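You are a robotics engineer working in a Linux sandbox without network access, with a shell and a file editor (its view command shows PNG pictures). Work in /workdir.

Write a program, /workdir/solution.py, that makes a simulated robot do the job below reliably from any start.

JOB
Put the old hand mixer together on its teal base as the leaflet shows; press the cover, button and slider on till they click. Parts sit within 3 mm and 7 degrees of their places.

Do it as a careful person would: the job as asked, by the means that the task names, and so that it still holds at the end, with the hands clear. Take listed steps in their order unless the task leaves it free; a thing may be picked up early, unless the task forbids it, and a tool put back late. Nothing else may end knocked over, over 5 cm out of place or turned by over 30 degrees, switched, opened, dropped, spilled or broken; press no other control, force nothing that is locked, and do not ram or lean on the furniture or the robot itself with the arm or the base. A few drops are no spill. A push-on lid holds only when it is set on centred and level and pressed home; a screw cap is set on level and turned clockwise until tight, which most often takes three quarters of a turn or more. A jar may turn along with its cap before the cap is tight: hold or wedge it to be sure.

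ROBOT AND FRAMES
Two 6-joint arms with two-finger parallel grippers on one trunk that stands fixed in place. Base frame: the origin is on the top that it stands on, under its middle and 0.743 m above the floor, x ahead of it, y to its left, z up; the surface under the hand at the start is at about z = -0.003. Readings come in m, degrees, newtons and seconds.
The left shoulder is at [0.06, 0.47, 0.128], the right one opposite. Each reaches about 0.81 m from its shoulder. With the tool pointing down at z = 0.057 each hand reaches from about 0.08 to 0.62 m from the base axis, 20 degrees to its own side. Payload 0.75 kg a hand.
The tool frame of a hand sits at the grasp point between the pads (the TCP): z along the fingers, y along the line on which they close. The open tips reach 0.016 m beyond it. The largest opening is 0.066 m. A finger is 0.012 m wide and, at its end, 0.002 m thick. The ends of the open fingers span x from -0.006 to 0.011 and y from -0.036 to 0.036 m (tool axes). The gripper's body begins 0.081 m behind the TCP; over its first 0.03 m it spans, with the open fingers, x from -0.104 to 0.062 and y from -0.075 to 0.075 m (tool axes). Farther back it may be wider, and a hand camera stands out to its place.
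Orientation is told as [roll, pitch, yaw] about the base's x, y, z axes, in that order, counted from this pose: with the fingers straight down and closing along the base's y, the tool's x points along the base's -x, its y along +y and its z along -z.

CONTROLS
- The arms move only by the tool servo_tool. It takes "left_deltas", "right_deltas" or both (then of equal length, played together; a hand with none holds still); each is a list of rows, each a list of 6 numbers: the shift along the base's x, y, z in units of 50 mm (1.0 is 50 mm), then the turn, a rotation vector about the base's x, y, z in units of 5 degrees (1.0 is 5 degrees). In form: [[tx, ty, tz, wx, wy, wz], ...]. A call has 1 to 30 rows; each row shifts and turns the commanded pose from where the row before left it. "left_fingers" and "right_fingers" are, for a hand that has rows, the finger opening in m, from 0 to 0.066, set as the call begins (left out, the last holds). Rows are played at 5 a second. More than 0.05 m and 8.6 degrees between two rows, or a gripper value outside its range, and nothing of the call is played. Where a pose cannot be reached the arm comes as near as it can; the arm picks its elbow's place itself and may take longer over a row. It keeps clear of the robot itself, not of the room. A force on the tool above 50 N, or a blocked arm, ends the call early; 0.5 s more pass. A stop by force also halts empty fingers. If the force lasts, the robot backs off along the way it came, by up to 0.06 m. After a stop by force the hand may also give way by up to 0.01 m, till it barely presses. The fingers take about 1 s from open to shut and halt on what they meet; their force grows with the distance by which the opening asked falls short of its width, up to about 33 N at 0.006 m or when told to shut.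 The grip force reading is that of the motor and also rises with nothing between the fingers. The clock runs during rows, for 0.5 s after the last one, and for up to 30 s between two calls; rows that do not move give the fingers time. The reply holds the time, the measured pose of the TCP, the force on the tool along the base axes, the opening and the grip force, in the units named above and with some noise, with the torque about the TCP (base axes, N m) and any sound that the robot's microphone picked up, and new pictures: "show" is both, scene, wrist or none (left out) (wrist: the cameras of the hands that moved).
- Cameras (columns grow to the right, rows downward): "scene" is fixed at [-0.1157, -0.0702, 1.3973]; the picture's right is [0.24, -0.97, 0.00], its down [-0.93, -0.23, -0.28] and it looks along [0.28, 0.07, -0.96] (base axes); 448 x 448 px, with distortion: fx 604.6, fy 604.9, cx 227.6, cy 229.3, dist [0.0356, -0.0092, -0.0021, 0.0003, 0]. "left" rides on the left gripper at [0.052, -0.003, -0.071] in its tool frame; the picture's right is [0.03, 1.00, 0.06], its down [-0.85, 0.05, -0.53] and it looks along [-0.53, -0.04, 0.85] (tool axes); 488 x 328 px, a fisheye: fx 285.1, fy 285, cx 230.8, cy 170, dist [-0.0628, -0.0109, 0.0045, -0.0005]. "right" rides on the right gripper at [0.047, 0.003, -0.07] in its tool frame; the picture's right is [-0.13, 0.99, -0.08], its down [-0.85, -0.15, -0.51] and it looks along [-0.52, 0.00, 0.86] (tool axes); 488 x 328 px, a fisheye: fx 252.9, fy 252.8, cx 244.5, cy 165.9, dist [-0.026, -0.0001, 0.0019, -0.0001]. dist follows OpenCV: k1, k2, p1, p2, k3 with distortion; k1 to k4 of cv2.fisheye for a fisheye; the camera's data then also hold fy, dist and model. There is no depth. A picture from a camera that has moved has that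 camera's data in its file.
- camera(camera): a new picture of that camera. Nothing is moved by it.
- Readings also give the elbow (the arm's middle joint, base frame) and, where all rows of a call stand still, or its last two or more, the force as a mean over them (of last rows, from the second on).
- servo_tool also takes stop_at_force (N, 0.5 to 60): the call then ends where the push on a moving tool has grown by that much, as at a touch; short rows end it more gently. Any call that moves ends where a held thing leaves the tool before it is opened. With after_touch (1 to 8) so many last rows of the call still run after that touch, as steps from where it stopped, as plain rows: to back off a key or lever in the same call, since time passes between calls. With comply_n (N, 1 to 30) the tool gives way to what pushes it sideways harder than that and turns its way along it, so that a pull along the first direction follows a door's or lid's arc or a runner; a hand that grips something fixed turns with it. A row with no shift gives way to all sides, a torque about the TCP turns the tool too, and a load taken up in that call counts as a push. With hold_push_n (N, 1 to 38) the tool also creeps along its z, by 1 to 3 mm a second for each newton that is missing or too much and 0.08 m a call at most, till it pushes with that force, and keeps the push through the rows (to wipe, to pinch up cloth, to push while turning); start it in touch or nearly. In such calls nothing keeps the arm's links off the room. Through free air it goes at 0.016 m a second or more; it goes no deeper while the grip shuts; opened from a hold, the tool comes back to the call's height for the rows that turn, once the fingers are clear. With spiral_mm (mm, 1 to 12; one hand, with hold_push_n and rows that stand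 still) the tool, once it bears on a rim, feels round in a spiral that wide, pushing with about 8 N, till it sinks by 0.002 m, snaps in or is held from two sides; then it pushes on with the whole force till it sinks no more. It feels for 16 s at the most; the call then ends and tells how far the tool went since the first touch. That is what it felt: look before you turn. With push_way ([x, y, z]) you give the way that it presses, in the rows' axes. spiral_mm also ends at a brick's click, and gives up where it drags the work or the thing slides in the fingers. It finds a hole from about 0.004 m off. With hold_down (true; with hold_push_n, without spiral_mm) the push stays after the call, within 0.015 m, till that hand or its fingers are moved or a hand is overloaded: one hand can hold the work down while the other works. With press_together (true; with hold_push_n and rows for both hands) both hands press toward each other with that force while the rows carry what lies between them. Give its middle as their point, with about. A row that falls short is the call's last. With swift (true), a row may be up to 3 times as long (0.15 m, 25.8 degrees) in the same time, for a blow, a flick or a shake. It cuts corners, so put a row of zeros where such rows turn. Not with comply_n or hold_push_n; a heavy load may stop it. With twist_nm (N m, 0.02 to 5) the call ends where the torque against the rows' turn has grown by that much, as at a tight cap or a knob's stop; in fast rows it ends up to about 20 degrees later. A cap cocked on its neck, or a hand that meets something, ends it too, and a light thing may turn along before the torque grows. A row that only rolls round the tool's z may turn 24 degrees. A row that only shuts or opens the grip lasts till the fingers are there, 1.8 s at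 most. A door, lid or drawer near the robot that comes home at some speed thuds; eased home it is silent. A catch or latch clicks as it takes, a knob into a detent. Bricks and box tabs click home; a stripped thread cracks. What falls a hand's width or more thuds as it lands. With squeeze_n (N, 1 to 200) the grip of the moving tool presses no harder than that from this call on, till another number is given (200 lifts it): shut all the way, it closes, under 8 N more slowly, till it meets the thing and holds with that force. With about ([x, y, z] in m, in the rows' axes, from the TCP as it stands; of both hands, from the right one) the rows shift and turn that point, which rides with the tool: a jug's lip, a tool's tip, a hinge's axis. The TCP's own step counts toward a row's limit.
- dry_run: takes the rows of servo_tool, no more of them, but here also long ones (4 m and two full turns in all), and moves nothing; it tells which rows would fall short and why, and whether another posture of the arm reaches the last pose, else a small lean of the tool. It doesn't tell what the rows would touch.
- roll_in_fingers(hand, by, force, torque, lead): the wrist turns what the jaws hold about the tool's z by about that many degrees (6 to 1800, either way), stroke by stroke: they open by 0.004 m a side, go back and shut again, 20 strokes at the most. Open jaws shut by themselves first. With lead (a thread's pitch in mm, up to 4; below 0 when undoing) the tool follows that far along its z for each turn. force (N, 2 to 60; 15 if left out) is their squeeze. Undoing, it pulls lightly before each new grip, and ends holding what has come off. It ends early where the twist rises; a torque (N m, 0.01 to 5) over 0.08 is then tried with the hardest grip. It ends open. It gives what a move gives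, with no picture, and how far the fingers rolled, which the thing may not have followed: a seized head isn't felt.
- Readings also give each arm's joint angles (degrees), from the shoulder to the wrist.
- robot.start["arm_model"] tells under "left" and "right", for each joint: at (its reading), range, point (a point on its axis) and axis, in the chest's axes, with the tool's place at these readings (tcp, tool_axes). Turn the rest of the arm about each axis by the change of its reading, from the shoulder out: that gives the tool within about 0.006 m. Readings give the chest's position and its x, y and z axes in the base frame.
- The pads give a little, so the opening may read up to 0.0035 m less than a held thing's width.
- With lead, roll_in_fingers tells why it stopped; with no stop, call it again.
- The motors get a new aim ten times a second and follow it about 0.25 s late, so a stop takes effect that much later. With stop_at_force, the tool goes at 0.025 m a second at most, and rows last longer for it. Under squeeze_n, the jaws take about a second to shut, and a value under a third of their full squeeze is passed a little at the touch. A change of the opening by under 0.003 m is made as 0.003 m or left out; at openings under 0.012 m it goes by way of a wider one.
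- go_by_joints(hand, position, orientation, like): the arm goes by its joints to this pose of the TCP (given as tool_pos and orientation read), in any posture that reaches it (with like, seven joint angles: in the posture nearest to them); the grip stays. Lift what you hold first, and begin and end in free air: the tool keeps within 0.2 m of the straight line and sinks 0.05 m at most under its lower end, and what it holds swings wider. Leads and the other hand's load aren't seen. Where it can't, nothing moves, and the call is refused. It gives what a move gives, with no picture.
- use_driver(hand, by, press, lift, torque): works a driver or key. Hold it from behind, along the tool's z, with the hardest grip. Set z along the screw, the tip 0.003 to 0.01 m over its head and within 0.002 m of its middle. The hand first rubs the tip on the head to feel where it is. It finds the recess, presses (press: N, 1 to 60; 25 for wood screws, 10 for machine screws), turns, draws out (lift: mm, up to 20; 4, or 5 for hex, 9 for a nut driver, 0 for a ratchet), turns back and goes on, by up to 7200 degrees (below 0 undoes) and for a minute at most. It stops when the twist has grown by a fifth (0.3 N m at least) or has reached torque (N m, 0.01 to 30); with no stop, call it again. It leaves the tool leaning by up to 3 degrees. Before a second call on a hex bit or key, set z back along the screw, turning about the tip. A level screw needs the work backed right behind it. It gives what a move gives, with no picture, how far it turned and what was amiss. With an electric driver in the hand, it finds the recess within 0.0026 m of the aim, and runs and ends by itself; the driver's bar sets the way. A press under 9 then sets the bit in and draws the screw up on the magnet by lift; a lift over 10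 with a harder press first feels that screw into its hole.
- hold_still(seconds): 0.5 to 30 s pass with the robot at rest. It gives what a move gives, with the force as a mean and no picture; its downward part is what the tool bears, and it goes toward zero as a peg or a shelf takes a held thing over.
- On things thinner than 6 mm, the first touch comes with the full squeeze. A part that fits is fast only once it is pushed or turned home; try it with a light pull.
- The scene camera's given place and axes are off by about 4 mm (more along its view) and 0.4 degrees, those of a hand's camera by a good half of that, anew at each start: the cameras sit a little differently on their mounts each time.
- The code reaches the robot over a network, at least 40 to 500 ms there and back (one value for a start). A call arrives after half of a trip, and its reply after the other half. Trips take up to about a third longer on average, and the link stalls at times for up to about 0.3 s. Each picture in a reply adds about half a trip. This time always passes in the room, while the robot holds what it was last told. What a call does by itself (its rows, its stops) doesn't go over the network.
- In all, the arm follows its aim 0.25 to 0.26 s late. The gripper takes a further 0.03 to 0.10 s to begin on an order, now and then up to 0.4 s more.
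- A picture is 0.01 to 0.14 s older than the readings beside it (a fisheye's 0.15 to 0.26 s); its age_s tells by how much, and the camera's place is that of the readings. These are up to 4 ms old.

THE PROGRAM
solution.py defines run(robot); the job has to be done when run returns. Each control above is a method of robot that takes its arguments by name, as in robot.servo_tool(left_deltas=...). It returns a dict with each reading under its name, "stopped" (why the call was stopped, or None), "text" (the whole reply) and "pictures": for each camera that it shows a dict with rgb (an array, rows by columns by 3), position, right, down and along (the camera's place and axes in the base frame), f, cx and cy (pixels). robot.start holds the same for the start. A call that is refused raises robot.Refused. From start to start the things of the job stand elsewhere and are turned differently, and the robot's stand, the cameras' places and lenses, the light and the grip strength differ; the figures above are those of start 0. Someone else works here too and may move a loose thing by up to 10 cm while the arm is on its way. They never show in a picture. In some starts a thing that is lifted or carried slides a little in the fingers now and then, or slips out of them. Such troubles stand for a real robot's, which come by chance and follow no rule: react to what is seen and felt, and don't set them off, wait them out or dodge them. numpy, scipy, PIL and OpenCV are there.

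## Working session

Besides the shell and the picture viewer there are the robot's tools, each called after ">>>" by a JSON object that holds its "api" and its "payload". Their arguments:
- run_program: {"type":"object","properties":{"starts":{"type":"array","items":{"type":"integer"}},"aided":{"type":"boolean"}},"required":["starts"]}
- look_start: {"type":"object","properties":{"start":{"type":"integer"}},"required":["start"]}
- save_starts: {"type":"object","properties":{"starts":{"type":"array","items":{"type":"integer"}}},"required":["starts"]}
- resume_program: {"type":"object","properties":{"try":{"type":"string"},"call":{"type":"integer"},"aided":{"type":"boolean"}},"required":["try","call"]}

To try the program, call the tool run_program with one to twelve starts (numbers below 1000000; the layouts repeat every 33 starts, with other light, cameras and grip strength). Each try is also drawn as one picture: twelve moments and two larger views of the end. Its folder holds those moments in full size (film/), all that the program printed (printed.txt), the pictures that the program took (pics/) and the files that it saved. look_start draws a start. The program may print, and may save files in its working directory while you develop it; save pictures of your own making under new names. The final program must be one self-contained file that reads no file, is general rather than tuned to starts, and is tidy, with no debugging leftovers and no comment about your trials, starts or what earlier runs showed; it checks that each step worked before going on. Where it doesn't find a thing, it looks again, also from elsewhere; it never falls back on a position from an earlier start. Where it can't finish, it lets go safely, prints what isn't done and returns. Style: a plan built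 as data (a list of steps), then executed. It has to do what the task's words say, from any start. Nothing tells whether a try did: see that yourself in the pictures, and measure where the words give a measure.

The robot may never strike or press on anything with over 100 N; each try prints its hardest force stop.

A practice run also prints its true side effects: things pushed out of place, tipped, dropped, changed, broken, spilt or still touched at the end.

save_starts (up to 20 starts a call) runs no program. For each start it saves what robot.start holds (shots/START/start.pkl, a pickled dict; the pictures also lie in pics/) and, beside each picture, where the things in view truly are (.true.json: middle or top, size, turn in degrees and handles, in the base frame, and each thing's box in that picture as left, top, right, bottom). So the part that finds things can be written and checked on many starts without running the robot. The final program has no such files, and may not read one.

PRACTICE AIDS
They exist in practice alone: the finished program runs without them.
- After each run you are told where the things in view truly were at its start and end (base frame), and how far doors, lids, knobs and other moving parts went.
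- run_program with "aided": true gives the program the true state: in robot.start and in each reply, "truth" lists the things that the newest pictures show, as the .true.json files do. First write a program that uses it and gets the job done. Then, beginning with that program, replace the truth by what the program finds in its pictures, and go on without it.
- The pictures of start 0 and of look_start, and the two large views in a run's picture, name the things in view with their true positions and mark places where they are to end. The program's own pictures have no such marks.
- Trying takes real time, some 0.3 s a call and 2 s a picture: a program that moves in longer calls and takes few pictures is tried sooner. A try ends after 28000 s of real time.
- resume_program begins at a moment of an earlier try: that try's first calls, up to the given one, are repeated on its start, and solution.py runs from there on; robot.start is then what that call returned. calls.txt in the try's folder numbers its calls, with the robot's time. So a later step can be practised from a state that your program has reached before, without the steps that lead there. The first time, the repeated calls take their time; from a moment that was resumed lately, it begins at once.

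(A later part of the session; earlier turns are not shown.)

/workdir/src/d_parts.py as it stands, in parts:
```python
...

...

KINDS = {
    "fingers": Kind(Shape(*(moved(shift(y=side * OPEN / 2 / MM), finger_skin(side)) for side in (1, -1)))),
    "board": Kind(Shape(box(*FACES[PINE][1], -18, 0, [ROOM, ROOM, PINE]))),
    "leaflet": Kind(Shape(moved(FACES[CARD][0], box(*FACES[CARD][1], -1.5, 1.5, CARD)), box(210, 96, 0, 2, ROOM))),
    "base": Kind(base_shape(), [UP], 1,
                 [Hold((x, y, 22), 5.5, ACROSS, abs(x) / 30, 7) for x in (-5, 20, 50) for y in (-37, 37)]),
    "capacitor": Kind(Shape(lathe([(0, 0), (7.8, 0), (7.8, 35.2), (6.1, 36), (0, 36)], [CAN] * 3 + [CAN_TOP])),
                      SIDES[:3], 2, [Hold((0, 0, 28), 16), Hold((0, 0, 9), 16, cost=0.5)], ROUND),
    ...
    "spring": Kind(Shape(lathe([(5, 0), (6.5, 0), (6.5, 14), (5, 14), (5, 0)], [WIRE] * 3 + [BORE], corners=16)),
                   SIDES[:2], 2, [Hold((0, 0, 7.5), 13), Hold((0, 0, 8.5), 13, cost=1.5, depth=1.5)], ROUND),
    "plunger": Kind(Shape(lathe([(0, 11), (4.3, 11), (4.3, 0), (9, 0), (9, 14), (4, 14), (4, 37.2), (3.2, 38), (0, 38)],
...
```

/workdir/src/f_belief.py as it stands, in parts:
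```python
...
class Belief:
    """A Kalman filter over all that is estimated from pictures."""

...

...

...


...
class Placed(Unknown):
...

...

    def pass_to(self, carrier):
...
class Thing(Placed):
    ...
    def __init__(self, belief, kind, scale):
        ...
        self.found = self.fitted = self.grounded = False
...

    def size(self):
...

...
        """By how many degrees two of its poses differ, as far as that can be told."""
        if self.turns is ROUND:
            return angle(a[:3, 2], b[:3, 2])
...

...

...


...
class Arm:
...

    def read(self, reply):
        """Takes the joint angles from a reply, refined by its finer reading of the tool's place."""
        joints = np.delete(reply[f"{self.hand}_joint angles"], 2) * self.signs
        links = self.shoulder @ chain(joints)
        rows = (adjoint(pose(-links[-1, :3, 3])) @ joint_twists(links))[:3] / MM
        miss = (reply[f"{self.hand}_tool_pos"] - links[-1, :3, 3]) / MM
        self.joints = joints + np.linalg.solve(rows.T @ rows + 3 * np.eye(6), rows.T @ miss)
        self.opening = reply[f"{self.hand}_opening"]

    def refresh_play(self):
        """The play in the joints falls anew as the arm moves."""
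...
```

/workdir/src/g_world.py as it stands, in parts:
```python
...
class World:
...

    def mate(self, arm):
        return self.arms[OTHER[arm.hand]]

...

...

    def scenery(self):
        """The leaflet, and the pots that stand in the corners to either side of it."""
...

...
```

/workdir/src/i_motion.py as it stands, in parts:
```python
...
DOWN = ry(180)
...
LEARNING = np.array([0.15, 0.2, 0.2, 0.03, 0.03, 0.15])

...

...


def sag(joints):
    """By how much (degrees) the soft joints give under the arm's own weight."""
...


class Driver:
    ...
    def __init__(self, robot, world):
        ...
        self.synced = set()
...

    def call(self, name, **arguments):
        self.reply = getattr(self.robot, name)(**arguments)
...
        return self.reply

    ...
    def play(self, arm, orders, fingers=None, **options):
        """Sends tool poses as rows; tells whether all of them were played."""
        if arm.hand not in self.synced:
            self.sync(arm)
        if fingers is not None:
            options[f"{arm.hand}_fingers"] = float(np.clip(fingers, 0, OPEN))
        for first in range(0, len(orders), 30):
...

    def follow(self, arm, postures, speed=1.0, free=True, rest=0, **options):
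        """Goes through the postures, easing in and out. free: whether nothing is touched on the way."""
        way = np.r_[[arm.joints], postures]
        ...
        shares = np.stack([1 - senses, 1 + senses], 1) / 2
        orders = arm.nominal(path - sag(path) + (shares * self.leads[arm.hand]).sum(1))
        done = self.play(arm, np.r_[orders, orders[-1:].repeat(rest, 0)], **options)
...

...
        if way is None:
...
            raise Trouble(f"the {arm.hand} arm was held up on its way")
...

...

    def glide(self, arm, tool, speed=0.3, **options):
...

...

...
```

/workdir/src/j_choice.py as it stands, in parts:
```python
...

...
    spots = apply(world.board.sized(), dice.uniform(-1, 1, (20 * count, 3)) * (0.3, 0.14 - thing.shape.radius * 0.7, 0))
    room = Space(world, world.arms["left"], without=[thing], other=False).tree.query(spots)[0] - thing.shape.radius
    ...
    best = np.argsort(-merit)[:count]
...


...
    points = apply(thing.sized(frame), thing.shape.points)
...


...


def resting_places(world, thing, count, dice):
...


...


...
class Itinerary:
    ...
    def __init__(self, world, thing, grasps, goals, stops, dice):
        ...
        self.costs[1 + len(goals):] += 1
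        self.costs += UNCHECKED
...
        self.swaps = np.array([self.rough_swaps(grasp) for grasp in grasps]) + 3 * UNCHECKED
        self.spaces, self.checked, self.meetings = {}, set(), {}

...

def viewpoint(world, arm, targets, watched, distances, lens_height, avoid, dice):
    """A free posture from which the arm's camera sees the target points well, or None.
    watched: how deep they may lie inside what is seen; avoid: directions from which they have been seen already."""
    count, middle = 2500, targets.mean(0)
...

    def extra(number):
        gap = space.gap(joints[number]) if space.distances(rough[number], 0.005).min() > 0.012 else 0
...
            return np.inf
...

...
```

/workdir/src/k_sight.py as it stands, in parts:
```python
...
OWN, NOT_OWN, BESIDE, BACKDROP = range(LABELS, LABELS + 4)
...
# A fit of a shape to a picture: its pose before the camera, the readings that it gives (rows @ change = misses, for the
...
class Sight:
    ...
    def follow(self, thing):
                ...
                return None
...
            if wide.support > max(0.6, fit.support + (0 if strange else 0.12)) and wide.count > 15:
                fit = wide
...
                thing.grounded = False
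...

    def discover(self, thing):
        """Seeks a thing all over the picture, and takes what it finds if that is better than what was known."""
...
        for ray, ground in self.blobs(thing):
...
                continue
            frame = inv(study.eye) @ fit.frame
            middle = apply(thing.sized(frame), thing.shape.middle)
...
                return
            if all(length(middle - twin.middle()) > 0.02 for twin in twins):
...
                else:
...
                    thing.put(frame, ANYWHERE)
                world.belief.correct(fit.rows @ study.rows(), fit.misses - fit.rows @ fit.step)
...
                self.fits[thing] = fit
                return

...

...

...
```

```bash
cd /workdir && cat > src/l_skills.py <<'EOF'
from k_sight import *
from z_weights import *

# ---------------------------------------------------------------- looking round

SURVEY = [(0.27, 0.33, -5, 0), (0.25, 0.33, -30, 0), (0.22, 0.12, -28, -20), (0.27, 0.1, -5, 0), (0.33, 0.1, 12, 10), (0.33, 0.33, 12, 0)]
SEARCH = np.array(list(itertools.product((0.13, 0.29, 0.45), np.linspace(-0.45, 0.45, 6), (0.02,))))


class Watcher:
    """Takes the cameras to where they see what needs to be known."""

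    def __init__(self, robot):
        self.robot, self.world = robot, World(robot.start)
        self.driver, self.labeller = Driver(robot, self.world), Labeller(WEIGHTS)
        self.arms, self.dice = list(self.world.arms.values()), np.random.default_rng(0)

    def picture(self, arm):
        return self.robot.camera(camera=arm.hand)["pictures"][arm.hand]["rgb"]

    def look(self, arm, doubted=None):
        """Takes in a new picture and gives the things that it shows; how the doubted one lies is worked out afresh."""
        return Sight(self.world, arm, self.labeller(self.picture(arm))).take_in(doubted)

    def park(self, arm):
        joints = arm.solve(shift(0.27, 0.38 * arm.side, 0.21) @ DOWN)
        if abs(joints - arm.joints).max() > 3:
            self.driver.travel(arm, joints, None if self.world.held_by(arm) else OPEN)

    def go_and_see(self, targets, watched, distances, rise, avoid):
        """Takes the nearest free hand to where its camera sees the targets and gives that arm, or None."""
        for arm in sorted(self.arms, key=lambda arm: -arm.side * targets[:, 1].mean()):
            if not self.world.held_by(arm):
                if not self.world.held_by(self.world.mate(arm)):
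                    self.park(self.world.mate(arm))
                for _ in range(3):
                    joints = viewpoint(self.world, arm, targets, watched, distances, rise, avoid, self.dice)
                    if joints is None:
                        break
                    avoid.append(apply(arm.pose(joints), arm.camera.value[:3, 3]) - targets.mean(0))
                    with contextlib.suppress(NoWay):
                        self.driver.travel(arm, joints, OPEN)
                        return arm
        return None

    def survey(self, _step):
        """Looks over the table with both hands, which also tells how the arms truly stand."""
        world, views = self.world, []
        for arm in self.arms:
            self.park(world.mate(arm))
            for x, y, pitch, yaw in SURVEY:
                self.driver.travel(arm, arm.solve(shift(x, y * arm.side, 0.205) @ rz(yaw * arm.side) @ ry(-pitch) @ DOWN), OPEN)
                views.append((arm, self.driver.reply, self.picture(arm)))
                Sight(world, arm, self.labeller(views[-1][2]), 4).take_in()

        def once_more():
            for arm, reply, rgb in views:
                world.read(reply)
                yield Sight(world, arm, self.labeller(rgb), 1.5)

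        backdrops = [(sight.arm.lens, inv(sight.arm.camera.pose()), {label: 2 * sight.chances[label] - sight.chances[BACKDROP]
                                                                    for label in (PINE, CARD)}) for sight in once_more()]
        locate(world.board, PINE, backdrops, self.dice)
        rise = np.median([0, *(world.hovering(part)[1] for part in world.parts if part.found)])
        world.board.put(shift(z=rise) @ world.board.value, doubt((0, 0, 2.5), 0))
        world.leaflet.value[2, 3] = world.table()
        for thing, label in ((world.board, PINE), (world.leaflet, CARD)):
            locate(thing, label, backdrops, self.dice)
        for sight in once_more():
            sight.take_in()
        self.search(world.parts, SEARCH[np.lexsort(SEARCH.T)])

    def search(self, things, spots):
        """Looks at one spot after the other until all of the things are found."""
        for spot in spots:
            if all(thing.found for thing in things):
                return
            arm = self.go_and_see(spot + circle(40, 0, corners=6) * MM, 0.05, (0.18, 0.28), 65, [self.dice.normal(size=3)])
            if arm:
                self.look(arm)

    def inspect(self, thing):
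        """Looks at a thing from close by until it is clear where and how it lies."""
        sides = []
        for count in range(7):
            spots = np.r_[[thing.middle() * (1, 1, 0) + (0, 0, 0.02)] * 2, SEARCH]
            self.search([thing], spots[np.argsort(length(spots - spots[0]))])
            if not thing.found:
                break
            before, radius = thing.pose(), thing.shape.radius
            points = thing.shape.cloud(radius / 1.5) * 0.7 + thing.shape.middle * 0.3
            if not thing.faced():
                sides += [before[:3, 0], before[:3, 1], -before[:3, 0]]
            arm = self.go_and_see(apply(thing.sized(), points), 1.5 * radius, (0.12 + radius, 0.2 + radius), 50, sides)
            if arm and thing in self.look(arm, thing) and thing.turn_between(before, thing.pose()) < 20 and (thing.faced() or count > 3):
                return
            thing.found &= bool(thing.carrier) or count != 3
        raise Trouble(f"the {thing.kind} can't be made out")


# ---------------------------------------------------------------- taking and carrying things

class Handler(Watcher):
    """Picks things up, passes them from hand to hand and puts them down."""

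    def __init__(self, robot):
        super().__init__(robot)
        self.grasps = {}

    def stand_off(self, thing, tool):
        """The tool's pose drawn back until the fingertips are clear of the thing."""
        points = apply(inv(tool @ TIP) @ thing.sized(), thing.shape.cloud(2.5 * MM))
        return tool @ shift(z=np.clip(points[length(points[:, :2]) < 0.02, 2].min(initial=0) - 0.012, -0.075, -0.04))

    def take(self, thing, leg):
        """Closes a hand on a thing that lies about or that the other hand holds."""
        world, driver, arm, grasp = self.world, self.driver, leg.arm, leg.grasp
        tool = thing.tool_for(thing.pose(), grasp.frames[0], leg.start)
        driver.travel(arm, arm.solve(self.stand_off(thing, tool)), spread_for(grasp.width, 0.03))
        for back, slack in ((0.016, doubt(15, 20)), (0.0015, doubt(6, 15))):
            seen = thing in self.look(arm, thing if back > 0.01 else None)
            before, tool = tool, thing.tool_for(thing.pose(), grasp.frames[0], leg.start)
            if thing.misses or not (seen or thing.carrier or back < 0.01) or (abs(step_between(before, tool)) > slack).any():
                raise Trouble(f"the {thing.kind} is not where it was")
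            space = Space(world, arm, spread_for(grasp.width), [thing], other=not thing.carrier)
            if space.gap(arm.solve(tool), 0.01) < -1.5 * MM:
                raise Trouble(f"something is in the way at the {thing.kind}")
            if arm.opening > spread_for(grasp.width) + 2 * MM:
                driver.grip(arm, spread_for(grasp.width))
            driver.glide(arm, tool @ shift(z=-back), rest=1)
        if driver.settle(arm, tool, within=0.8 * MM) > 3 * MM:
            raise Trouble(f"the fingers don't get round the {thing.kind}")
        driver.grip(arm, 0)
        if not -4 * MM < arm.opening - grasp.width < 2.5 * MM:
            raise Trouble(f"the fingers have no proper hold of the {thing.kind}")
        giver = thing.carrier
        thing.pass_to(arm)
        slip = step_between(TIP, inv(arm.pose()) @ tool @ TIP) * (1, 0, 1, 0, 1, 0)
        thing.put(arm.pose() @ nudged(TIP, slip) @ inv(grasp.frames[0] @ TIP), doubt((0.7, 0.25, 0.7), (0.8, 1.5, 0.8)))
        thing.grounded, thing.gripped = False, arm.opening
        if giver:
            self.let_go(giver, thing)
            self.park(giver)
        else:
            driver.glide(arm, shift(z=0.04) @ arm.pose(), 0.2, free=False, rest=1)
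        self.check_hold(arm, thing)

    def check_hold(self, arm, thing):
        """Sees how a thing sits in the fingers after it has been moved."""
        if thing.carrier is not arm:
            raise Trouble(f"the {thing.kind} has slipped out of the fingers")
        thing.unsettle(doubt((1, 0.1, 1), (0.4, 1.2, 0.4)), TIP)
        return self.look(arm)

    def let_go(self, arm, thing):
        self.driver.grip(arm, spread_for(arm.opening, 7 * MM))
        if thing.carrier is arm:
            thing.pass_to(None)
            thing.unsettle(doubt(1, 2))
        self.driver.glide(arm, self.stand_off(thing, arm.pose()), 0.2, free=False, rest=1)

    def put_down(self, arm, thing, frame, like):
        """Sets what the hand holds on the board in that pose, with the tool about as in `like`."""
        self.driver.travel(arm, arm.solve(shift(z=0.03) @ thing.tool_for(frame, inv(thing.value), like)))
        self.check_hold(arm, thing)
        tool = thing.tool_for(frame, inv(thing.value), like)
        self.driver.glide(arm, shift(z=4 * MM) @ tool)
        self.driver.glide(arm, shift(z=-0.5 * MM) @ tool, 0.08, free=False)
        self.let_go(arm, thing)
        self.look(arm)

    def set_aside(self, arm):
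        thing = self.world.held_by(arm)
        tool = setting_down(self.world, arm, thing, self.dice)
        self.put_down(arm, thing, tool @ thing.value, tool)

    def fetch(self, thing, goals):
        """Gets a thing into a grasp in which it can be set at one of the goals; gives the last leg of its way."""
        world, ahead = self.world, []
        if thing.kind not in self.grasps:
            self.grasps[thing.kind] = grasps_of(world, thing)
        for _ in range(5):
            self.inspect(thing)
            for count, limit in ((0, 7), (80, np.inf), (200, np.inf)):
                stops = ahead + resting_places(world, thing, count, self.dice)
                legs = Itinerary(world, thing, self.grasps[thing.kind], goals(), stops, self.dice).legs(limit)
                if legs:
                    break
            else:
                raise Trouble(f"there is no way to get hold of the {thing.kind}")
            self.park(world.mate(legs[0].arm))
            while True:
                leg = legs.pop(0)
                thing.tried.append(leg.start)
                self.take(thing, leg)
                thing.tried.pop()
                if not leg.hands_over:
                    break
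                meeting = leg.end @ inv(leg.grasp.frames[0])
                for _ in range(2):
                    self.driver.travel(leg.arm, leg.arm.solve(thing.tool_for(meeting, inv(thing.value), leg.end)))
                    self.check_hold(leg.arm, thing)
            if not legs:
                return leg
            self.put_down(leg.arm, thing, leg.end @ inv(leg.grasp.frames[0]), leg.end)
            ahead = [each.end @ inv(each.grasp.frames[0]) for each in legs[:-1] if not each.hands_over]
        raise Trouble(f"the {thing.kind} doesn't come to lie as it is needed")
EOF
cat > src/m_plan.py <<'EOF'
from l_skills import *

# ---------------------------------------------------------------- putting the mixer together

# at: a part's seat in the base, or the point on the part that is pressed (mm); depth: how far above its seat it begins
# to engage; host: the parts over which it goes; proud: how far above its seat it rests until it is pressed.
Step = namedtuple("Step", "skill kind at depth host proud", defaults=(None, 0, None, 0))
PLAN = [
    Step("survey", "table"),
    Step("place", "base"),
    Step("fit", "capacitor", (-26, -21, 4), 14),
    Step("fit", "switch", (-26, 21, 4), 18),
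    Step("fit", "gear", (-60, -17.5, 4), 14),
    Step("fit", "gear", (-60, 17.5, 4), 14),
    Step("fit", "motor", (22, 0, 4), 12),
    Step("fit", "bridge", (-60, 0, 35), 11, "gear"),
    Step("fit", "spring", (-60, 0, 43), 24, "bridge"),
    Step("fit", "plunger", (-60, 0, 57), 10, "bridge"),
    Step("fit", "cover", (0, 0, 26), 20, "plunger", 1.5),
    Step("press", "cover", (21, 0, 101.5)),
    Step("fit", "button", (-60, 0, 85), 10, "plunger", 1.5),
    Step("press", "button", (0, 0, 15.1)),
    Step("fit", "slider", (-26, 21, 82), 10, "switch", 1),
    Step("press", "slider", (0, 0, 14)),
]
TRIES, LIGHT_PUSH, FIRM_PUSH = 6, 4, 46


class Assembler(Handler):
    """Carries out the steps of the plan."""

    def __init__(self, robot):
        super().__init__(robot)
        self.done = {}

    def place(self, _step):
        """Moves the base to where it stands firm and both hands reach it, unless it stands so already."""
        world, base = self.world, self.world.base
        self.inspect(base)
        places = work_places(world, self.dice)
        if places and awkwardness(world, base.pose()) > places[0][1] + 2:
            leg = self.fetch(base, lambda: work_places(world, self.dice))
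            self.put_down(leg.arm, base, leg.end @ inv(leg.grasp.frames[0]), leg.end)
            self.inspect(base)
            if angle(base.pose()[:3, 2], UP) > 2:
                raise Trouble("the base doesn't stand level")

    def seat(self, step, height=0.0):
        """A part's seat; above it, the way in over the parts that it must go over, as these really stand."""
        base = self.world.base
        frame = pose(np.multiply(step.at, MM * base.size()) + height * UP)
        tops = [apply(part.sized(part.value), 2 * part.shape.middle * UP) for part in self.world.parts if part.kind == step.host]
        if tops and height > 4 * MM:
            frame[:2, 3] += np.clip(np.mean(tops, 0)[:2] - frame[:2, 3], -4 * MM, 4 * MM)
        return base.pose() @ frame

    def sits(self, thing, step):
        seat = self.seat(step, step.proud * MM)
        off = apply(inv(seat), thing.pose()[:3, 3])
        return length(off[:2]) < 2.5 * MM and abs(off[2]) < 1.7 * MM and thing.turn_between(seat, thing.pose()) < np.clip(
            np.degrees(3.5 * MM / thing.shape.radius), 2, 9)

    def watch(self, arm, thing, step, sides):
        """Takes the free hand to where it sees a held part meet its seat, from another side than before."""
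        wide = thing.shape.radius > 0.05
        foot = thing.shape.points[thing.shape.points[:, 2] < MM]
        foot = foot[np.argsort(-length(foot))[:len(foot) // 2 + 1]]
        targets = np.r_[apply(thing.sized(), foot + 2 * MM * UP), apply(self.seat(step, (step.depth - 2) * MM * thing.size()), foot * 0.6)]
        if thing is self.world.cover:
            targets[len(foot):, 2] -= step.depth * MM
        near = 0.115 + thing.shape.radius * 0.7 * wide
        return self.go_and_see(targets, 2 * length(foot).max(), (near, near + 0.11), 15 if step.host else 35, sides) or arm

    def lower(self, arm, thing, step, like):
        """Lines a held part up over its seat and lowers it until it sits there."""
        driver, base = self.driver, self.world.base
        mouth, sides = step.depth * MM * base.size(), []

        def tool(height):
            return thing.tool_for(self.seat(step, height), inv(thing.value), like)

        def look(*arms):
            before = base.pose()
            seen = [part for each in dict.fromkeys(arms) for part in self.look(each)]
            if thing.carrier is not arm or not base.found or (abs(step_between(before, base.pose())) > doubt(8, 8)).any():
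                raise Trouble(f"the {thing.kind} or the base has moved")
            return thing in seen

        for _ in range(3):
            driver.travel(arm, arm.solve(tool(mouth + 0.022)))
            if base not in self.check_hold(arm, thing) and base.misses:
                self.inspect(base)
            if length(step_between(arm.pose(), tool(mouth + 0.022))[:3]) < 8 * MM:
                break
        driver.glide(arm, tool(mouth + 5 * MM))
        look(self.watch(arm, thing, step, sides))
        for attempt in range(12):
            if attempt % 3 == 0:
                watcher = self.watch(arm, thing, step, sides)
                look(watcher, arm)
            aside = pose(self.dice.normal(0, 0.07 * MM * attempt, 3) * (1, 1, 0))
            driver.settle(arm, aside @ tool(mouth + 2.5 * MM), thing.value[:3, 3])
            aim = aside @ tool(mouth - 4.5 * MM)
            driver.glide(arm, aim, 0.06, free=False)
            entered = (arm.pose() - aim)[2, 3] < 2.5 * MM
            if entered:
                aim = tool((step.proud - 1) * MM)
                driver.glide(arm, aim, 0.1, free=False)
                if (arm.pose() - aim)[2, 3] > 2 * MM:
                    driver.press(arm, LIGHT_PUSH)
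            base.unsettle(doubt((0.8, 0.8, 0.05), (0.02, 0.02, 0.6)))
            thing.unsettle(doubt((0.4, 0.1, 0.5), (0.5, 1.2, 0.5)), TIP)
            look(watcher, arm)
            if self.sits(thing, step):
                return
            driver.glide(arm, shift(z=(tool(mouth + 2.5 * MM) - arm.pose())[2, 3]) @ arm.pose(), 0.1, free=False)
        raise Trouble(f"the {thing.kind} doesn't go into its seat")

    def fit(self, step):
        """Takes a part to its seat, and sees that it stays there."""
        world = self.world
        thing = min((part for part in world.parts if part.kind == step.kind and not part.fitted),
                    key=lambda part: (not part.found, len(part.tried), length(part.middle() - world.base.middle())))
        if not world.base.found:
            self.inspect(world.base)
        if thing.found and length(thing.pose()[:3, 3] - self.seat(step)[:3, 3]) < 8 * MM:
            self.inspect(thing)
        if not (thing.found and self.sits(thing, step)):
            leg = self.fetch(thing, lambda: [(self.seat(step, step.proud * MM), 0)])
            self.lower(leg.arm, thing, step, leg.end)
            self.let_go(leg.arm, thing)
            world.base.unsettle(doubt((0.5, 0.5, 0.05), (0.02, 0.02, 0.4)))
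            if thing not in [part for arm in self.arms for part in self.look(arm)]:
                self.inspect(thing)
            if not self.sits(thing, step):
                raise Trouble(f"the {thing.kind} doesn't sit right")
        thing.pass_to(world.base)
        thing.fitted = True
        world.seat(thing, np.multiply(step.at, MM * thing.size()) + step.proud * MM * UP)
        return thing

    def press(self, step):
        """Presses a part with the closed fingertips until it clicks."""
        world, driver = self.world, self.driver
        thing = next(part for part in world.parts if part.kind == step.kind)
        if driver.clicks <= sum(done.skill == "press" for done in self.done):
            arm, tool = pressing(world, thing, apply(thing.sized(), np.multiply(step.at, MM)), self.dice)
            self.park(world.mate(arm))
            driver.travel(arm, arm.solve(shift(z=0.025) @ tool))
            self.look(arm)
            miss = apply(thing.sized(), np.multiply(step.at, MM)) - apply(tool, TIP[:3, 3])
            if length(miss) > 8 * MM or not world.base.found:
                self.inspect(world.base)
                raise Trouble("the mixer has moved")
            driver.grip(arm, 0)
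            driver.settle(arm, pose(miss + 4 * MM * UP) @ tool, within=0.8 * MM)
            driver.glide(arm, pose(miss - 1.5 * MM * UP) @ tool, 0.06, free=False)
            clicked = driver.press(arm, FIRM_PUSH)
            driver.glide(arm, shift(z=0.03) @ arm.pose(), free=False)
            world.base.unsettle(doubt((2, 2, 0.05), (0.02, 0.02, 1.5)))
            thing.put(shift(z=-1.3 * MM * clicked) @ thing.pose(), doubt(0.3, 0.3), keep=1.0)
            self.inspect(thing)
            if not clicked:
                raise Trouble(f"the {thing.kind} doesn't click")
        return thing

    def free_hands(self):
        """Puts down what the hands hold and takes them out of the way."""
        for arm in sorted(self.arms, key=lambda arm: bool(self.world.held_by(arm))):
            with contextlib.suppress(Trouble, self.robot.Refused):
                if not self.world.held_by(arm):
                    self.driver.grip(arm, spread_for(arm.opening, 7 * MM))
                self.driver.withdraw(arm)
                if self.world.held_by(arm):
                    self.set_aside(arm)
                self.park(arm)

    def pending(self, plan):
        """The steps that are still to do, among them those whose part has come off again."""
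        self.done = {step: part for step, part in self.done.items() if part is None or part.fitted}
        return [step for step in plan if step not in self.done]

    def carry_out(self, plan):
        failures = dict.fromkeys(plan, 0)
        while (steps := self.pending(plan)) and failures[steps[0]] < TRIES:
            failures[steps[0]] += 1
            try:
                self.done[steps[0]] = getattr(self, steps[0].skill)(steps[0])
            except (Trouble, self.robot.Refused) as trouble:
                print(f"{steps[0].skill} {steps[0].kind}: {trouble}")
                self.free_hands()
        self.free_hands()
        return steps


def run(robot):
    left = Assembler(robot).carry_out(PLAN)
    print("Not done: " + ", ".join(f"{step.skill} {step.kind}" for step in left) if left else "The mixer is together.")
EOF
python3 - <<'EOF'
import sys;sys.path.insert(0,'dev')
from ed import *
sub('d_parts.py',("[Hold((0, 0, 7.5), 13)], ROUND)","[Hold((0, 0, 7.5), 13), Hold((0, 0, 8.5), 13, cost=1.5, depth=1.5)], ROUND)"))
sub('f_belief.py',
('''    def unsettle(self, doubts):
        self.put(self.pose(), doubts, keep=1.0)
''','''    def unsettle(self, doubts, pivot=None):
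        """Allows for a small unseen motion about its origin, or about a frame of its carrier."""
        self.loosen(adjoint(inv(self.value) @ (pose(self.value[:3, 3]) if pivot is None else pivot)) * doubts)
'''),
("        self.misses = 0\n","        self.misses, self.clearest, self.gripped = 0, 0, 0.0\n        self.votes, self.tried = np.zeros(4), []\n"),
('''    def turn_between(self, a, b):
        """By how many degrees two of its poses differ, as far as that can be told."""
        if self.turns is ROUND:
            return angle(a[:3, 2], b[:3, 2])
        return length(rotation_vector(a @ rz(self.turns) @ inv(b))).min()
''','''    def turn_between(self, a, b, turns=None):
        """By how many degrees two of its poses differ, as far as that can be told."""
        if self.turns is ROUND:
            return angle(a[:3, 2], b[:3, 2])
        return length(rotation_vector(a @ rz(turns or self.turns) @ inv(b))).min()

    def tool_for(self, frame, grasp, like):
        """The tool's pose that holds it in this grasp and pose; of several, the one turned most like `like`."""
        tools = frame @ rz(range(360) if self.turns is ROUND else self.turns) @ grasp
        return tools[(tools * like)[:, :3, :3].sum((1, 2)).argmax()]

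    def faced(self):
        """Whether it is clear which of its sides bears the contacts, if it has any."""
        return CONTACTS not in self.shape.own or self.votes[0] > self.votes[1:].max() + 0.4
'''))
sub('g_world.py',
('''    def mate(self, arm):''','''    def read(self, reply):
        """Takes in the arms' readings; fingers that have closed further have lost what they held."""
        for arm in self.arms.values():
            arm.read(reply)
            held = self.held_by(arm)
            if held and arm.opening < min(held.gripped / 2, 5 * MM):
                held.pass_to(None)
                held.found = False

    def mate(self, arm):'''),
('''    def scenery(self):''','''    def seat(self, thing, at):
        """Takes in that a part stands at this point of the base, within the play that it has there."""
        slack = doubt((0.6, 0.6, 0.3), 1.0)[:5]
        rows = np.zeros((5, len(self.belief.spread)))
        rows[:, thing.slots] = adjoint(pose(axes=thing.value[:3, :3]))[:5] / slack[:, None]
        self.belief.correct(rows, np.r_[at - thing.value[:3, 3], rotation_vector(swing(thing.value[:3, 2], UP))[:2]] / slack)

    def scenery(self):'''))
sub('i_motion.py',
('''def sag(joints):''','''class NoWay(Trouble):
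    """An arm can't get to where it should."""


def sag(joints):'''),
("LEARNING =","GIVE = np.array([0.47, 0.47, 0.47, 0.5, 0.5, 5.5])\nLEARNING ="),
("        self.reply = robot.start\n","        self.reply, self.clicks = robot.start, 0\n"),
('''        for arm in self.world.arms.values():
            arm.read(self.reply)
''','''        self.world.read(self.reply)
        self.clicks += any("heard" in line and ("snap" in line or "click" in line) for line in self.reply["text"].splitlines())
'''),
('''        if fingers is not None:
            options''','''        if arm.hand not in self.synced:
            self.sync(arm)
        if fingers is not None:
            options'''),
("free=True, push=0.0, rest=0","free=True, rest=0"),(" push: degrees by which the joints are to press beyond them."," free: whether nothing is touched on the way."),(".sum(1) + push)",".sum(1))"),
('''    def travel(self, arm, goal, fingers=None, without=()):
        """Takes the arm to a posture by a free way."""
        if arm.hand not in self.synced:
            self.sync(arm)
        way = Space(self.world, arm, max(arm.opening, fingers or 0), without).route(goal)
        if way is None:
            raise Trouble(f"the {arm.hand} arm has no free way")
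        if not self.follow(arm, way[1:], 0.7 if self.world.held_by(arm) else 1.0, rest=1, fingers=fingers):
            raise Trouble(f"the {arm.hand} arm was held up on its way")
''','''    def travel(self, arm, goal, fingers=None):
        """Takes the arm to a posture by a free way, and opens or shuts the fingers as far as there is room for it."""
        space = Space(self.world, arm, max(arm.opening, fingers or 0))
        early, late = space.gap(np.array([arm.joints, goal])) > 4 * MM
        narrowing = fingers is None or fingers < arm.opening + 3 * MM
        at_once = narrowing or early and late
        way = (space if at_once else Space(self.world, arm)).route(goal) if arm.leeway(goal) > -1 else None
        if way is None:
            raise NoWay(f"the {arm.hand} arm has no free way")
        if not self.follow(arm, way[1:], 0.7 if self.world.held_by(arm) else 1.0, rest=1, fingers=fingers if at_once else None):
            raise Trouble(f"the {arm.hand} arm was held up on its way")
        if late and not at_once:
            self.grip(arm, fingers)

    def withdraw(self, arm):
        """Draws a hand out of a tight place: an empty one along its fingers, a loaded one upward."""
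        if Space(self.world, arm).gap(arm.joints) < 6 * MM:
            self.glide(arm, shift(z=0.04) @ arm.pose() if self.world.held_by(arm) else arm.pose() @ shift(z=-0.04), 0.2, free=False)
'''),
('''        self.play(arm, self.orders[arm.hand][None].repeat(2, 0), opening, **options)
''','''        self.play(arm, self.orders[arm.hand][None].repeat(2, 0), opening)

    def press(self, arm, most):
        """Pushes straight down on what the hand rests on, harder and harder up to `most` newtons, until it clicks.
        The soft joints are wound up each by its own share, so that the fingers don't push sideways."""
        tip, clicks, force = apply(arm.pose(), TIP[:3, 3]), self.clicks, 0.0
        slack = arm.joints - sag(arm.joints)
        winding = -GIVE * np.degrees(adjoint(pose(-tip)) @ joint_twists(arm.links()))[2]
        while force < most and self.clicks == clicks and length((apply(arm.pose(), TIP[:3, 3]) - tip) * (1, 1, 0.5)) < 5 * MM:
            forces = np.linspace(force, min(force + 6, most), 4)[1:]
            if not self.play(arm, arm.nominal(slack + np.outer(forces, winding))):
                return self.clicks > clicks
            force = forces[-1]
        self.play(arm, arm.nominal(slack + np.outer(np.linspace(force, 0, int(force / 5) + 3)[1:], winding)))
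        return self.clicks > clicks
'''),("def grip(self, arm, opening, **options):","def grip(self, arm, opening):"))
sub('j_choice.py',
('''def resting_places(world, thing, count, dice):
    """Poses in which a thing could be put down on the board, with room round it."""
''','''def free_spots(world, thing, count, dice):
    """Points on the board with room for a thing round them."""
'''),
('''    frames = []
    for spot in spots[best[room[best] > 0]]:
        frame = rz(dice.uniform(0, 360)) @ pose(axes=swing(np.array(thing.rests[dice.integers(thing.steady)], float), UP))
        points = apply(thing.sized(frame), thing.shape.points)
        frames.append(pose(spot - [*(points.min(0) + points.max(0))[:2] / 2, points[:, 2].min()]) @ frame)
    return frames
''','''    return spots[best[room[best] > -0.2 * thing.shape.radius]]


def standing_on(spot, thing, frame):
    points = apply(thing.sized(frame), thing.shape.points)
    return pose(spot - [*(points.min(0) + points.max(0))[:2] / 2, points[:, 2].min()]) @ frame


def room_round(world, thing, frames):
    tree = Space(world, world.arms["left"], without=[thing], other=False).tree
    points = apply(thing.sized(np.reshape(frames, (-1, 4, 4))), thing.shape.cloud(thing.shape.radius / 5))
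    return tree.query(points, eps=0.2, distance_upper_bound=0.05)[0].min(1)


def resting_places(world, thing, count, dice):
    """Poses in which a thing could be put down on the board."""
    frames = [standing_on(spot, thing, rz(dice.uniform(0, 360)) @ pose(axes=swing(np.array(thing.rests[dice.integers(thing.steady)]), UP)))
              for spot in free_spots(world, thing, count, dice)]
    return [frame for frame, room in zip(frames, room_round(world, thing, frames)) if room > 0.012]


def setting_down(world, arm, thing, dice):
    """A pose of the tool in which it can leave what it holds on the board."""
    tools = np.array([standing_on(spot, thing, rz(dice.uniform(0, 360)) @ ry(dice.uniform(-60, 60)) @ DOWN @ thing.value)
                      for spot in free_spots(world, thing, 60, dice).repeat(12, 0)]).reshape(-1, 4, 4) @ inv(thing.value)
    ups = (tools @ thing.value)[:, None, 2:3, :3] @ rz(thing.turns)[:, :3, :3] @ np.transpose(thing.rests[:thing.steady])
    floors = strain(arm, arm.solve(tools)) + 8 * np.arccos(np.minimum(ups.max((1, 2, 3)), 1))
    space = Space(world, arm, spread_for(arm.opening, 7 * MM), [thing])
    best = cheapest(floors, lambda number: np.minimum(crowding(min(
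        space.gap(arm.solve(tools[number])), room_round(world, thing, tools[number] @ thing.value)[0] - 8 * MM)), 50))[0]
    if best is None:
        raise Trouble(f"there is no room to put the {thing.kind} down")
    return tools[best]


def awkwardness(world, frame):
    """How bad a pose of the base is for the work: not firm on the board, far from either arm, or close under the trunk."""
    spots = apply(frame, [(-0.06, 0, 0), (0.022, 0, 0)])
    corners = apply(world.base.sized(frame), oblong(84, 34, 0) * MM)
    firm = all(abs(corner[2] - world.ground_under(corner)) < 3 * MM for corner in corners)
    reaches = [length((spots - arm.shoulder[:3, 3])[:, :2]).max() - 0.53 for arm in world.arms.values()]
    return 30 * (not firm) + (np.maximum([*reaches, 0.21 - spots[:, 0].min()], 0) ** 2).sum() / 0.025 ** 2


def work_places(world, dice):
    """Good poses for the base, with their prices, the best first."""
    frames = shift(*dice.uniform((0.19, -0.08), (0.34, 0.08), (500, 2)).T, world.board.value[2, 3]) @ rz(dice.uniform(0, 360, 500))
    prices = np.array([max(awkwardness(world, shift(x) @ frame) for x in (0, -0.012)) for frame in frames])
    room = room_round(world, world.base, frames)
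    prices += np.where(room > 0.008, 5 * np.exp(-room / 0.02), np.inf)
    return [(frames[number], prices[number]) for number in np.argsort(prices)[:25] if prices[number] < 30]


def pressing(world, thing, point, dice):
    """The arm and the tool's pose with which to press on a point of a thing."""
    options = list(itertools.product(world.arms.values(), pose(point) @ pose(axes=Rotation.from_rotvec(
        dice.normal(0, 0.12, (300, 3))).as_matrix()) @ rz(dice.uniform(0, 360, 300)) @ DOWN @ inv(TIP)))
    spaces = {arm: Space(world, arm, 0, [thing], other=False) for arm in world.arms.values()}
    floors = np.array([strain(arm, arm.solve(np.array([tool, shift(z=0.03) @ tool]))).max() + (angle(tool[:3, 2], -UP) / 10) ** 2
                       + 5 * length(point - arm.shoulder[:3, 3]) + 3 * (thing is world.cover) * (tool[:3, 0] @ thing.pose()[:3, 0]) ** 2
                       for arm, tool in options])
    best = cheapest(floors, lambda number: crowding(spaces[options[number][0]].gap(options[number][0].solve(options[number][1]))))[0]
    if best is None:
        raise Trouble(f"no hand gets at the {thing.kind}")
    return options[best]
'''),
("        self.costs += UNCHECKED\n","""        self.costs += UNCHECKED
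        for tool in thing.tried:
            turns = length(rotation_vector((self.places[0] @ self.frames @ inv(tool)).reshape(-1, 4, 4)))
            self.costs[0] += 1.5 * np.exp(-(turns / 30) ** 2).reshape(len(grasps), -1)
"""),
("lens_height=30, avoid=(), margin=0.012):","lens_height, avoid, dice):"),("    dice = np.random.default_rng(len(avoid))\n",""),("        if gap < margin:","        if gap < space.margin:"),
("watched: the things on which the points lie;","watched: how deep they may lie inside what is seen;"))
sub('k_sight.py',
("SHIFTED, ANYWHERE = doubt(4, 8), doubt(40, 30)","SHIFTED, SLID, ANYWHERE = doubt((4, 4, 2), (4, 4, 8)), doubt((5, 0.4, 5), (2, 10, 2)), doubt(40, 30)\nQUARTERS = (0, 90, 180, 270)"),
('''            wide = study.track(spread + np.diag(np.r_[SHIFTED, 0] ** 2))
''','''            motion = (SLID, TIP) if isinstance(thing.carrier, Arm) else (SHIFTED, pose(thing.value[:3, 3]))
            doubts = np.pad(adjoint(inv(thing.value) @ motion[1]) * motion[0], (0, 1))
            wide = study.track(spread + doubts @ doubts.T)
'''),("thing.unsettle(SHIFTED)","thing.unsettle(*motion)"))
between('k_sight.py',"    def discover(self, thing):",None,'''    def discover(self, thing):
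        """Seeks a thing all over the picture, and takes what it finds if that is better than what was known."""
        world, study, followed = self.world, Study(self, thing), self.fits.get(thing)
        twins = [part for part in world.parts if part.kind == thing.kind and part is not thing and part.found]
        least = study.score(followed) + 0.04 if followed else 0.95 if thing.fitted or thing.found and not thing.misses else 0.75
        thing.clearest = max(thing.clearest, followed.count if followed else 0)
        for ray, ground in self.blobs(thing):
            fit, score = study.recognise(ray, ground + (thing.value[2, 3] if thing is world.cover and thing.fitted else 0))
            if score < least or fit.support < 0.55 or fit.count < 12:
                continue
            frame = inv(study.eye) @ fit.frame
            middle = apply(thing.sized(frame), thing.shape.middle)
            alike = thing.turn_between(frame, thing.pose(), QUARTERS if CONTACTS in thing.shape.own else None) < 20
            if followed and alike and length(middle - thing.middle()) < 0.01 and fit.support < followed.support + 0.15:
                return
            if all(length(middle - twin.middle()) > 0.02 for twin in twins):
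                if thing.fitted and thing is world.cover and angle(frame[:3, 2], UP) < 15:
                    world.base.put(frame @ inv(thing.value), ANYWHERE)
                    world.base.grounded = False
                else:
                    thing.carrier, thing.fitted = None, False
                    thing.put(frame, ANYWHERE)
                world.belief.correct(fit.rows @ study.rows(), fit.misses - fit.rows @ fit.step)
                thing.found, thing.grounded, thing.clearest, thing.votes = True, False, fit.count, np.zeros(4)
                self.fits[thing] = fit
                return

    def count_contacts(self, switch):
        """Gathers on which of its four like sides the switch shows its contacts, and turns it accordingly."""
        frames = inv(self.arm.camera.pose()) @ switch.sized() @ rz(QUARTERS)
        spots = apply(frames, np.array(list(itertools.product((-5, 0, 5), (-9.5,), (26, 31)))) * MM)
        facing = np.maximum((unit(spots) * frames[:, None, :3, 1]).sum(2) - 0.2, 0) * self.arm.lens.shows(spots)
        contacts, bare = self.read(np.array([CONTACTS, BLOCK])[:, None, None], self.arm.lens.pixels(spots))
        switch.votes += (facing * (contacts - bare / 2) * np.minimum(0.2 / length(spots), 1.3) ** 3).mean(1)
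        best = switch.votes.argmax()
        if best:
            switch.put(switch.pose() @ rz(QUARTERS[best]), doubt(1.5, 3))
            switch.votes, switch.grounded = np.roll(switch.votes, -best), False

    def take_in(self, doubted=None):
        """Brings the belief up to date with this picture; gives the things that it shows."""
        world = self.world
        if self.arm.opening > OPEN - 0.4 * MM and self.roughness > 1:
            self.follow(world.fingers[self.arm])
        for part in world.parts:
            there = self.follow(part) if part.found and not (part.fitted and world.base.misses) else None
            part.misses += there is False
            unsure = not there or part is doubted or self.fits[part].count > 1.5 * part.clearest
            if unsure and not part.carrier or part.fitted and (there is False or part is world.cover and world.base.misses):
                self.discover(part)
            if part in self.fits:
                part.misses = 0
                if part is world.cover and part.fitted:
                    world.base.found, world.base.misses = True, 0
                    self.fits.setdefault(world.base, Fit())
                if CONTACTS in part.shape.own and not part.carrier:
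                    self.count_contacts(part)
                if world.board.found and not part.carrier and not part.grounded:
                    world.ground(part)
            elif part.misses > 1 and not part.carrier:
                part.found = False
        return self.fits


def locate(thing, label, views, dice):
    """Shifts and turns a flat thing over the table until its face covers what bears its label in the views."""
    corner, *ends = thing.shape.points[thing.shape.faces[(thing.shape.areas * (thing.shape.labels == label)).argmax()]]
''')
between('k_sight.py',"def locate(thing",None,'''def locate(thing, label, views, dice):
    """Shifts and turns the board or the leaflet over the table until its face covers what bears its label.
    views: lenses with their eyes, and for each label how much speaks for it at every other pixel."""
    face, half = FACES[label]
    flat = dice.uniform(-1, 1, (900, 2)) * np.add(half, 50)
    inset = (half - abs(flat)).min(1)
    points, signs = apply(face, np.pad(flat, ((0, 0), (0, 1))))[inset < 50] * MM, np.sign(inset[inset < 50])
    for spread in (0.2, 0.1, 0.05) if thing.found else (1, 0.6, 0.3, 0.15, 0.07):
        x, y, turn = np.r_[np.zeros((1, 3)), dice.normal(0, (0.04, 0.06, 7), (70, 3))].T * spread
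        frames, scores = shift(x, y) @ thing.value @ rz(turn), 0
        for lens, eye, evidence in views:
            spots = apply(eye @ thing.sized(frames), points)
            right, down = np.moveaxis(np.clip(lens.pixels(spots), 0, lens.size - 1).astype(int) // 2, -1, 0)
            scores += (evidence[label][down, right] * lens.shows(spots)) @ signs
        thing.value = frames[scores.argmax()]
    thing.found = True
''')
sub('d_parts.py',('KINDS = {\n','FACES = {PINE: (np.eye(4), (390, 155)), CARD: (shift(y=-95) @ rx(62) @ shift(y=149), (210, 149))}\n\nKINDS = {\n'),
('box(390, 155, -18, 0,','box(*FACES[PINE][1], -18, 0,'),('moved(shift(y=-95) @ rx(-28), box(210, 1.5, 0, 298, CARD))','moved(FACES[CARD][0], box(*FACES[CARD][1], -1.5, 1.5, CARD))'))
EOF
python3 dev/pack.py data/w2.npy
cat > dev/wrap.py <<'EOF'
"""dev: runs the program with logging; the truth (if any) only goes to the trace"""
from aid import *
import m_plan,traceback,functools
from m_plan import *
cv2.setNumThreads(1)
class Log:
    def __init__(s,robot):
        s.robot=robot;s.start=robot.start;s.Refused=robot.Refused;s.f=open('log.pks','wb');s.t=open('trace.txt','w',1);s.n=0;s.tag='';s.truth=[];pickle.dump(('start',{},robot.start,None),s.f)
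    def say(s,*a): print(f'#{s.n}',*a,file=s.t)
    def __getattr__(s,name):
        def f(**k):
            s.n+=1
            try: r=getattr(s.robot,name)(**k)
            except s.Refused as e: s.say('REFUSED',name,str(e)[:200]);pickle.dump((s.tag,dict(k,call=name),{'refused':str(e),'text':''},None),s.f);raise
            pickle.dump((s.tag,dict(k,call=name),r,None),s.f);s.f.flush();s.truth=r.get('truth',[])
            odd=[l for l in r['text'].split('\n') if not l.startswith(('t:','left_','right_','chest','left joints','right joints'))]
            if odd and name=='servo_tool': s.say('  >',' | '.join(odd)[:300])
            return {k:v for k,v in r.items() if k!='truth'}
        return f
def load(d):
    if os.path.exists(d+'/log.pkl'): return pickle.load(open(d+'/log.pkl','rb'))
    f=open(d+'/log.pks','rb');L=[]
    try:
        while 1: L.append(pickle.load(f))
    except (EOFError,pickle.UnpicklingError): return L
def instrument(A,r):
    w=A.world;cur={}
    def err(p):
        t=tof(p,r.truth);return None if not t else((apply(p.sized(),mid(p.kind))-t['centre'])/MM,t)
    def state(p):
        e,b=err(p),err(w.base);st=cur.get('step');out=f'{p.kind[:4]} tilt {angle(p.pose()[:3,2],UP):.0f}'
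        if e: out+=f"/{e[1]['tilt']} err {e[0]-(b[0] if b and p is not w.base else 0)}"+('' if p.turns is ROUND else f" y{(bearing(*p.pose()[:2,0])-e[1]['yaw']+180)%360-180:.0f}")
        if st and st.skill=='fit' and st.kind==p.kind:
            o=apply(inv(A.seat(st)),p.pose()[:3,3])/MM
            if length(o[:2])<15: out+=f' seat {o} {p.turn_between(A.seat(st),p.pose()):.1f}'
        return out
    def hook(o,name,before=None,after=None):
        g=getattr(o,name)
        def f(*a,**k):
            if before: before(*a,**k)
            try: x=g(*a,**k)
            except Trouble as e:
                if not hasattr(e,'told'): e.told=1;r.say('TROUBLE',name,e)
                raise
            if after: after(x,*a,**k)
            return x
        setattr(o,name,f)
    def begin(st): cur['step']=st;r.tag=st.skill+' '+st.kind;r.say('==',r.tag,f'cpu {time.process_time():.0f}')
    def surveyed(x,st): r.say('scale',round(w.base.size(),3),*[f'{p.kind[:4]}{err(p)[0] if err(p) else ""}' if p.found else 'NO '+p.kind for p in(w.board,w.leaflet,*w.parts) if not p.found or p.kind in('board','leaflet','base')])
    for n in('survey','place','fit','press'): hook(A,n,begin,surveyed if n=='survey' else None)
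    def looked(fits,a,d=None):
        p=cur.get('p');f=fits.get(p);b=fits.get(w.base)
        r.say('  look',a.hand[0],f'{f.count}/{f.support:.2f}' if f else '-',f'b{b.count}/{b.support:.2f}' if b else '-',state(p) if p else '',*[f'MISS{q.misses}:{q.kind}' for q in w.parts if q.misses>cur.get(q,0)])
        for q in w.parts: cur[q]=q.misses
        pickle.dump(('belief',{},{'text':''},[(q.kind,q.found,q.pose(),isinstance(q.carrier,Arm)) for q in w.parts]),r.f)
    hook(A,'look',None,looked)
    hook(A,'inspect',lambda p:(cur.update(p=p),r.say(' inspect',p.kind,p.middle()/MM)))
    hook(A,'take',lambda p,l:r.say(' take',l.arm.hand,l.grasp.hold[:2],'lean',round(angle(l.start[:3,2],-UP)),round(angle(l.end[:3,2],-UP)),'swap' if l.hands_over else ''),lambda x,p,l:r.say('  open',round((l.arm.opening-l.grasp.width)/MM,1)))
    hook(A,'lower',lambda a,p,*x:(cur.update(p=p),r.say(' lower')))
    for n in('put_down','let_go','free_hands'): hook(A,n,lambda *a,n=n:r.say(' '+n))
    def glided(x,a,T,speed=.3,**k):
        if speed<=.1: r.say('  glide lag',step_between(T@TIP,a.pose()@TIP)[:3]/MM)
    hook(A.driver,'glide',None,glided)
    hook(A.driver,'press',lambda a,m:cur.update(press=apply(a.pose(),TIP[:3,3])),lambda x,a,m:(cur.pop('press'),r.say('  pressed',m,x)))
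    hook(A.driver,'play',None,lambda x,a,*y,**k:'press' in cur and r.say('   push',(apply(a.pose(),TIP[:3,3])-cur['press'])/MM,A.driver.reply[a.hand+'_force']))
def run(robot,plan=PLAN):
    r=Log(robot)
    try:
        A=Assembler(r);instrument(A,r);left=A.carry_out(plan);print('left',len(left),'calls',r.n,'cpu',round(time.process_time()));r.say('END left',len(left))
    except Exception: print(traceback.format_exc()[-500:]);r.say('CRASH',traceback.format_exc())
    return A
EOF
cat > solution.py <<'EOF'
import sys; sys.path.insert(0,'/workdir/dev')
from wrap import run
EOF
```

```text
203320
```

>>> {"api": "run_program", "payload": {"starts": [100,110], "aided": true}}

```text
start 100: the program ran to its end; ended at 880 s after 430 calls; force stops 0; side effects: none; picture: runs/019_start100/film.png
truly, at the start (base frame, m): mixer base middle [0.211, -0.071, 0.03], turned -2.0 degrees; mixer motor middle [0.415, 0.059, 0.033], turned 63.0 degrees; capacitor middle [0.216, 0.06, 0.032], turned -109.0 degrees; switch block middle [0.29, 0.283, 0.056], turned 146.0 degrees; gear spindle middle [0.249, 0.392, 0.018], turned 39.0 degrees; gear spindle middle [0.218, 0.197, 0.022], turned -145.0 degrees; gear bridge middle [0.324, 0.083, 0.03], turned -100.0 degrees; eject spring middle [0.181, 0.034, 0.022], turned -163.0 degrees; eject plunger middle [0.377, -0.256, 0.033], turned 148.0 degrees; mixer cover middle [0.447, -0.273, 0.043], turned -87.0 degrees; eject button middle [0.262, -0.381, 0.023], turned 116.0 degrees; speed slider middle [0.344, 0.311, 0.022], turned 27.0 degrees; pine work board middle [0.325, -0.036, 0.007], turned -79.0 degrees; mixer leaflet middle [0.649, 0.023, 0.132], turned -89.0 degrees
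truly, at the end (base frame, m): mixer base middle [0.29, -0.013, 0.03], turned 19.0 degrees; mixer motor middle [0.415, 0.059, 0.033], turned 63.0 degrees; capacitor middle [0.274, -0.04, 0.036], turned 136.0 degrees; switch block middle [0.26, -0.003, 0.06], turned -161.0 degrees; gear spindle middle [0.249, 0.392, 0.018], turned 39.0 degrees; gear spindle middle [0.243, -0.047, 0.039], turned -165.0 degrees; gear bridge middle [0.324, 0.083, 0.03], turned -100.0 degrees; eject spring middle [0.181, 0.034, 0.022], turned -163.0 degrees; eject plunger middle [0.377, -0.256, 0.033], turned 148.0 degrees; mixer cover middle [0.447, -0.273, 0.043], turned -87.0 degrees; eject button middle [0.262, -0.381, 0.023], turned 116.0 degrees; speed slider middle [0.344, 0.311, 0.022], turned 27.0 degrees; lid middle [0.645, 0.5, 0.133], turned -43.0 degrees; pine work board middle [0.325, -0.036, 0.007], turned -79.0 degrees; canister middle [0.645, 0.5, 0.062], turned -43.0 degrees; pot of basil middle [0.666, -0.489, 0.124], turned 111.0 degrees
fit switch: the switch can't be made out
fit switch: the switch is not where it was
fit switch: the switch can't be made out
fit switch: the switch is not where it was
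fit switch: the switch can't be made out
left 12 calls 430 cpu 64

start 110: the program ran to its end; ended at 702 s after 356 calls; force stops 0; side effects: none; picture: runs/019_start110/film.png
truly, at the start (base frame, m): mixer base middle [0.297, -0.11, 0.029], turned -13.0 degrees; mixer motor middle [0.357, 0.06, 0.032], turned 173.0 degrees; capacitor middle [0.172, -0.151, 0.031], turned 137.0 degrees; switch block middle [0.352, 0.31, 0.057], turned -13.0 degrees; gear spindle middle [0.264, 0.165, 0.02], turned 143.0 degrees; gear spindle middle [0.266, 0.229, 0.02], turned 84.0 degrees; gear bridge middle [0.173, -0.266, 0.029], turned -10.0 degrees; eject spring middle [0.239, 0.075, 0.02], turned -4.0 degrees; eject plunger middle [0.182, -0.342, 0.032], turned 143.0 degrees; mixer cover middle [0.368, -0.285, 0.043], turned -73.0 degrees; eject button middle [0.245, -0.194, 0.021], turned 111.0 degrees; speed slider middle [0.195, 0.177, 0.02], turned -3.0 degrees; pine work board middle [0.321, -0.038, 0.005], turned -92.0 degrees; mixer leaflet middle [0.644, 0.045, 0.128], turned -86.0 degrees
truly, at the end (base frame, m): mixer base middle [0.218, -0.057, 0.029], turned 5.0 degrees; mixer motor middle [0.357, 0.06, 0.032], turned 173.0 degrees; capacitor middle [0.194, -0.08, 0.035], turned -177.0 degrees; switch block middle [0.191, -0.039, 0.061], turned 4.0 degrees; gear spindle middle [0.264, 0.165, 0.02], turned 143.0 degrees; gear spindle middle [0.266, 0.229, 0.02], turned 84.0 degrees; gear bridge middle [0.173, -0.266, 0.029], turned -10.0 degrees; eject spring middle [0.239, 0.075, 0.02], turned -4.0 degrees; eject plunger middle [0.182, -0.342, 0.032], turned 143.0 degrees; mixer cover middle [0.368, -0.285, 0.043],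 turned -73.0 degrees; eject button middle [0.245, -0.194, 0.021], turned 111.0 degrees; speed slider middle [0.195, 0.177, 0.02], turned -3.0 degrees; pine work board middle [0.321, -0.038, 0.005], turned -92.0 degrees
fit switch: the switch doesn't sit right
fit switch: the switch can't be made out
fit switch: the switch can't be made out
fit switch: the switch can't be made out
fit switch: the switch can't be made out
fit switch: the switch is not where it was
left 13 calls 356 cpu 55
```

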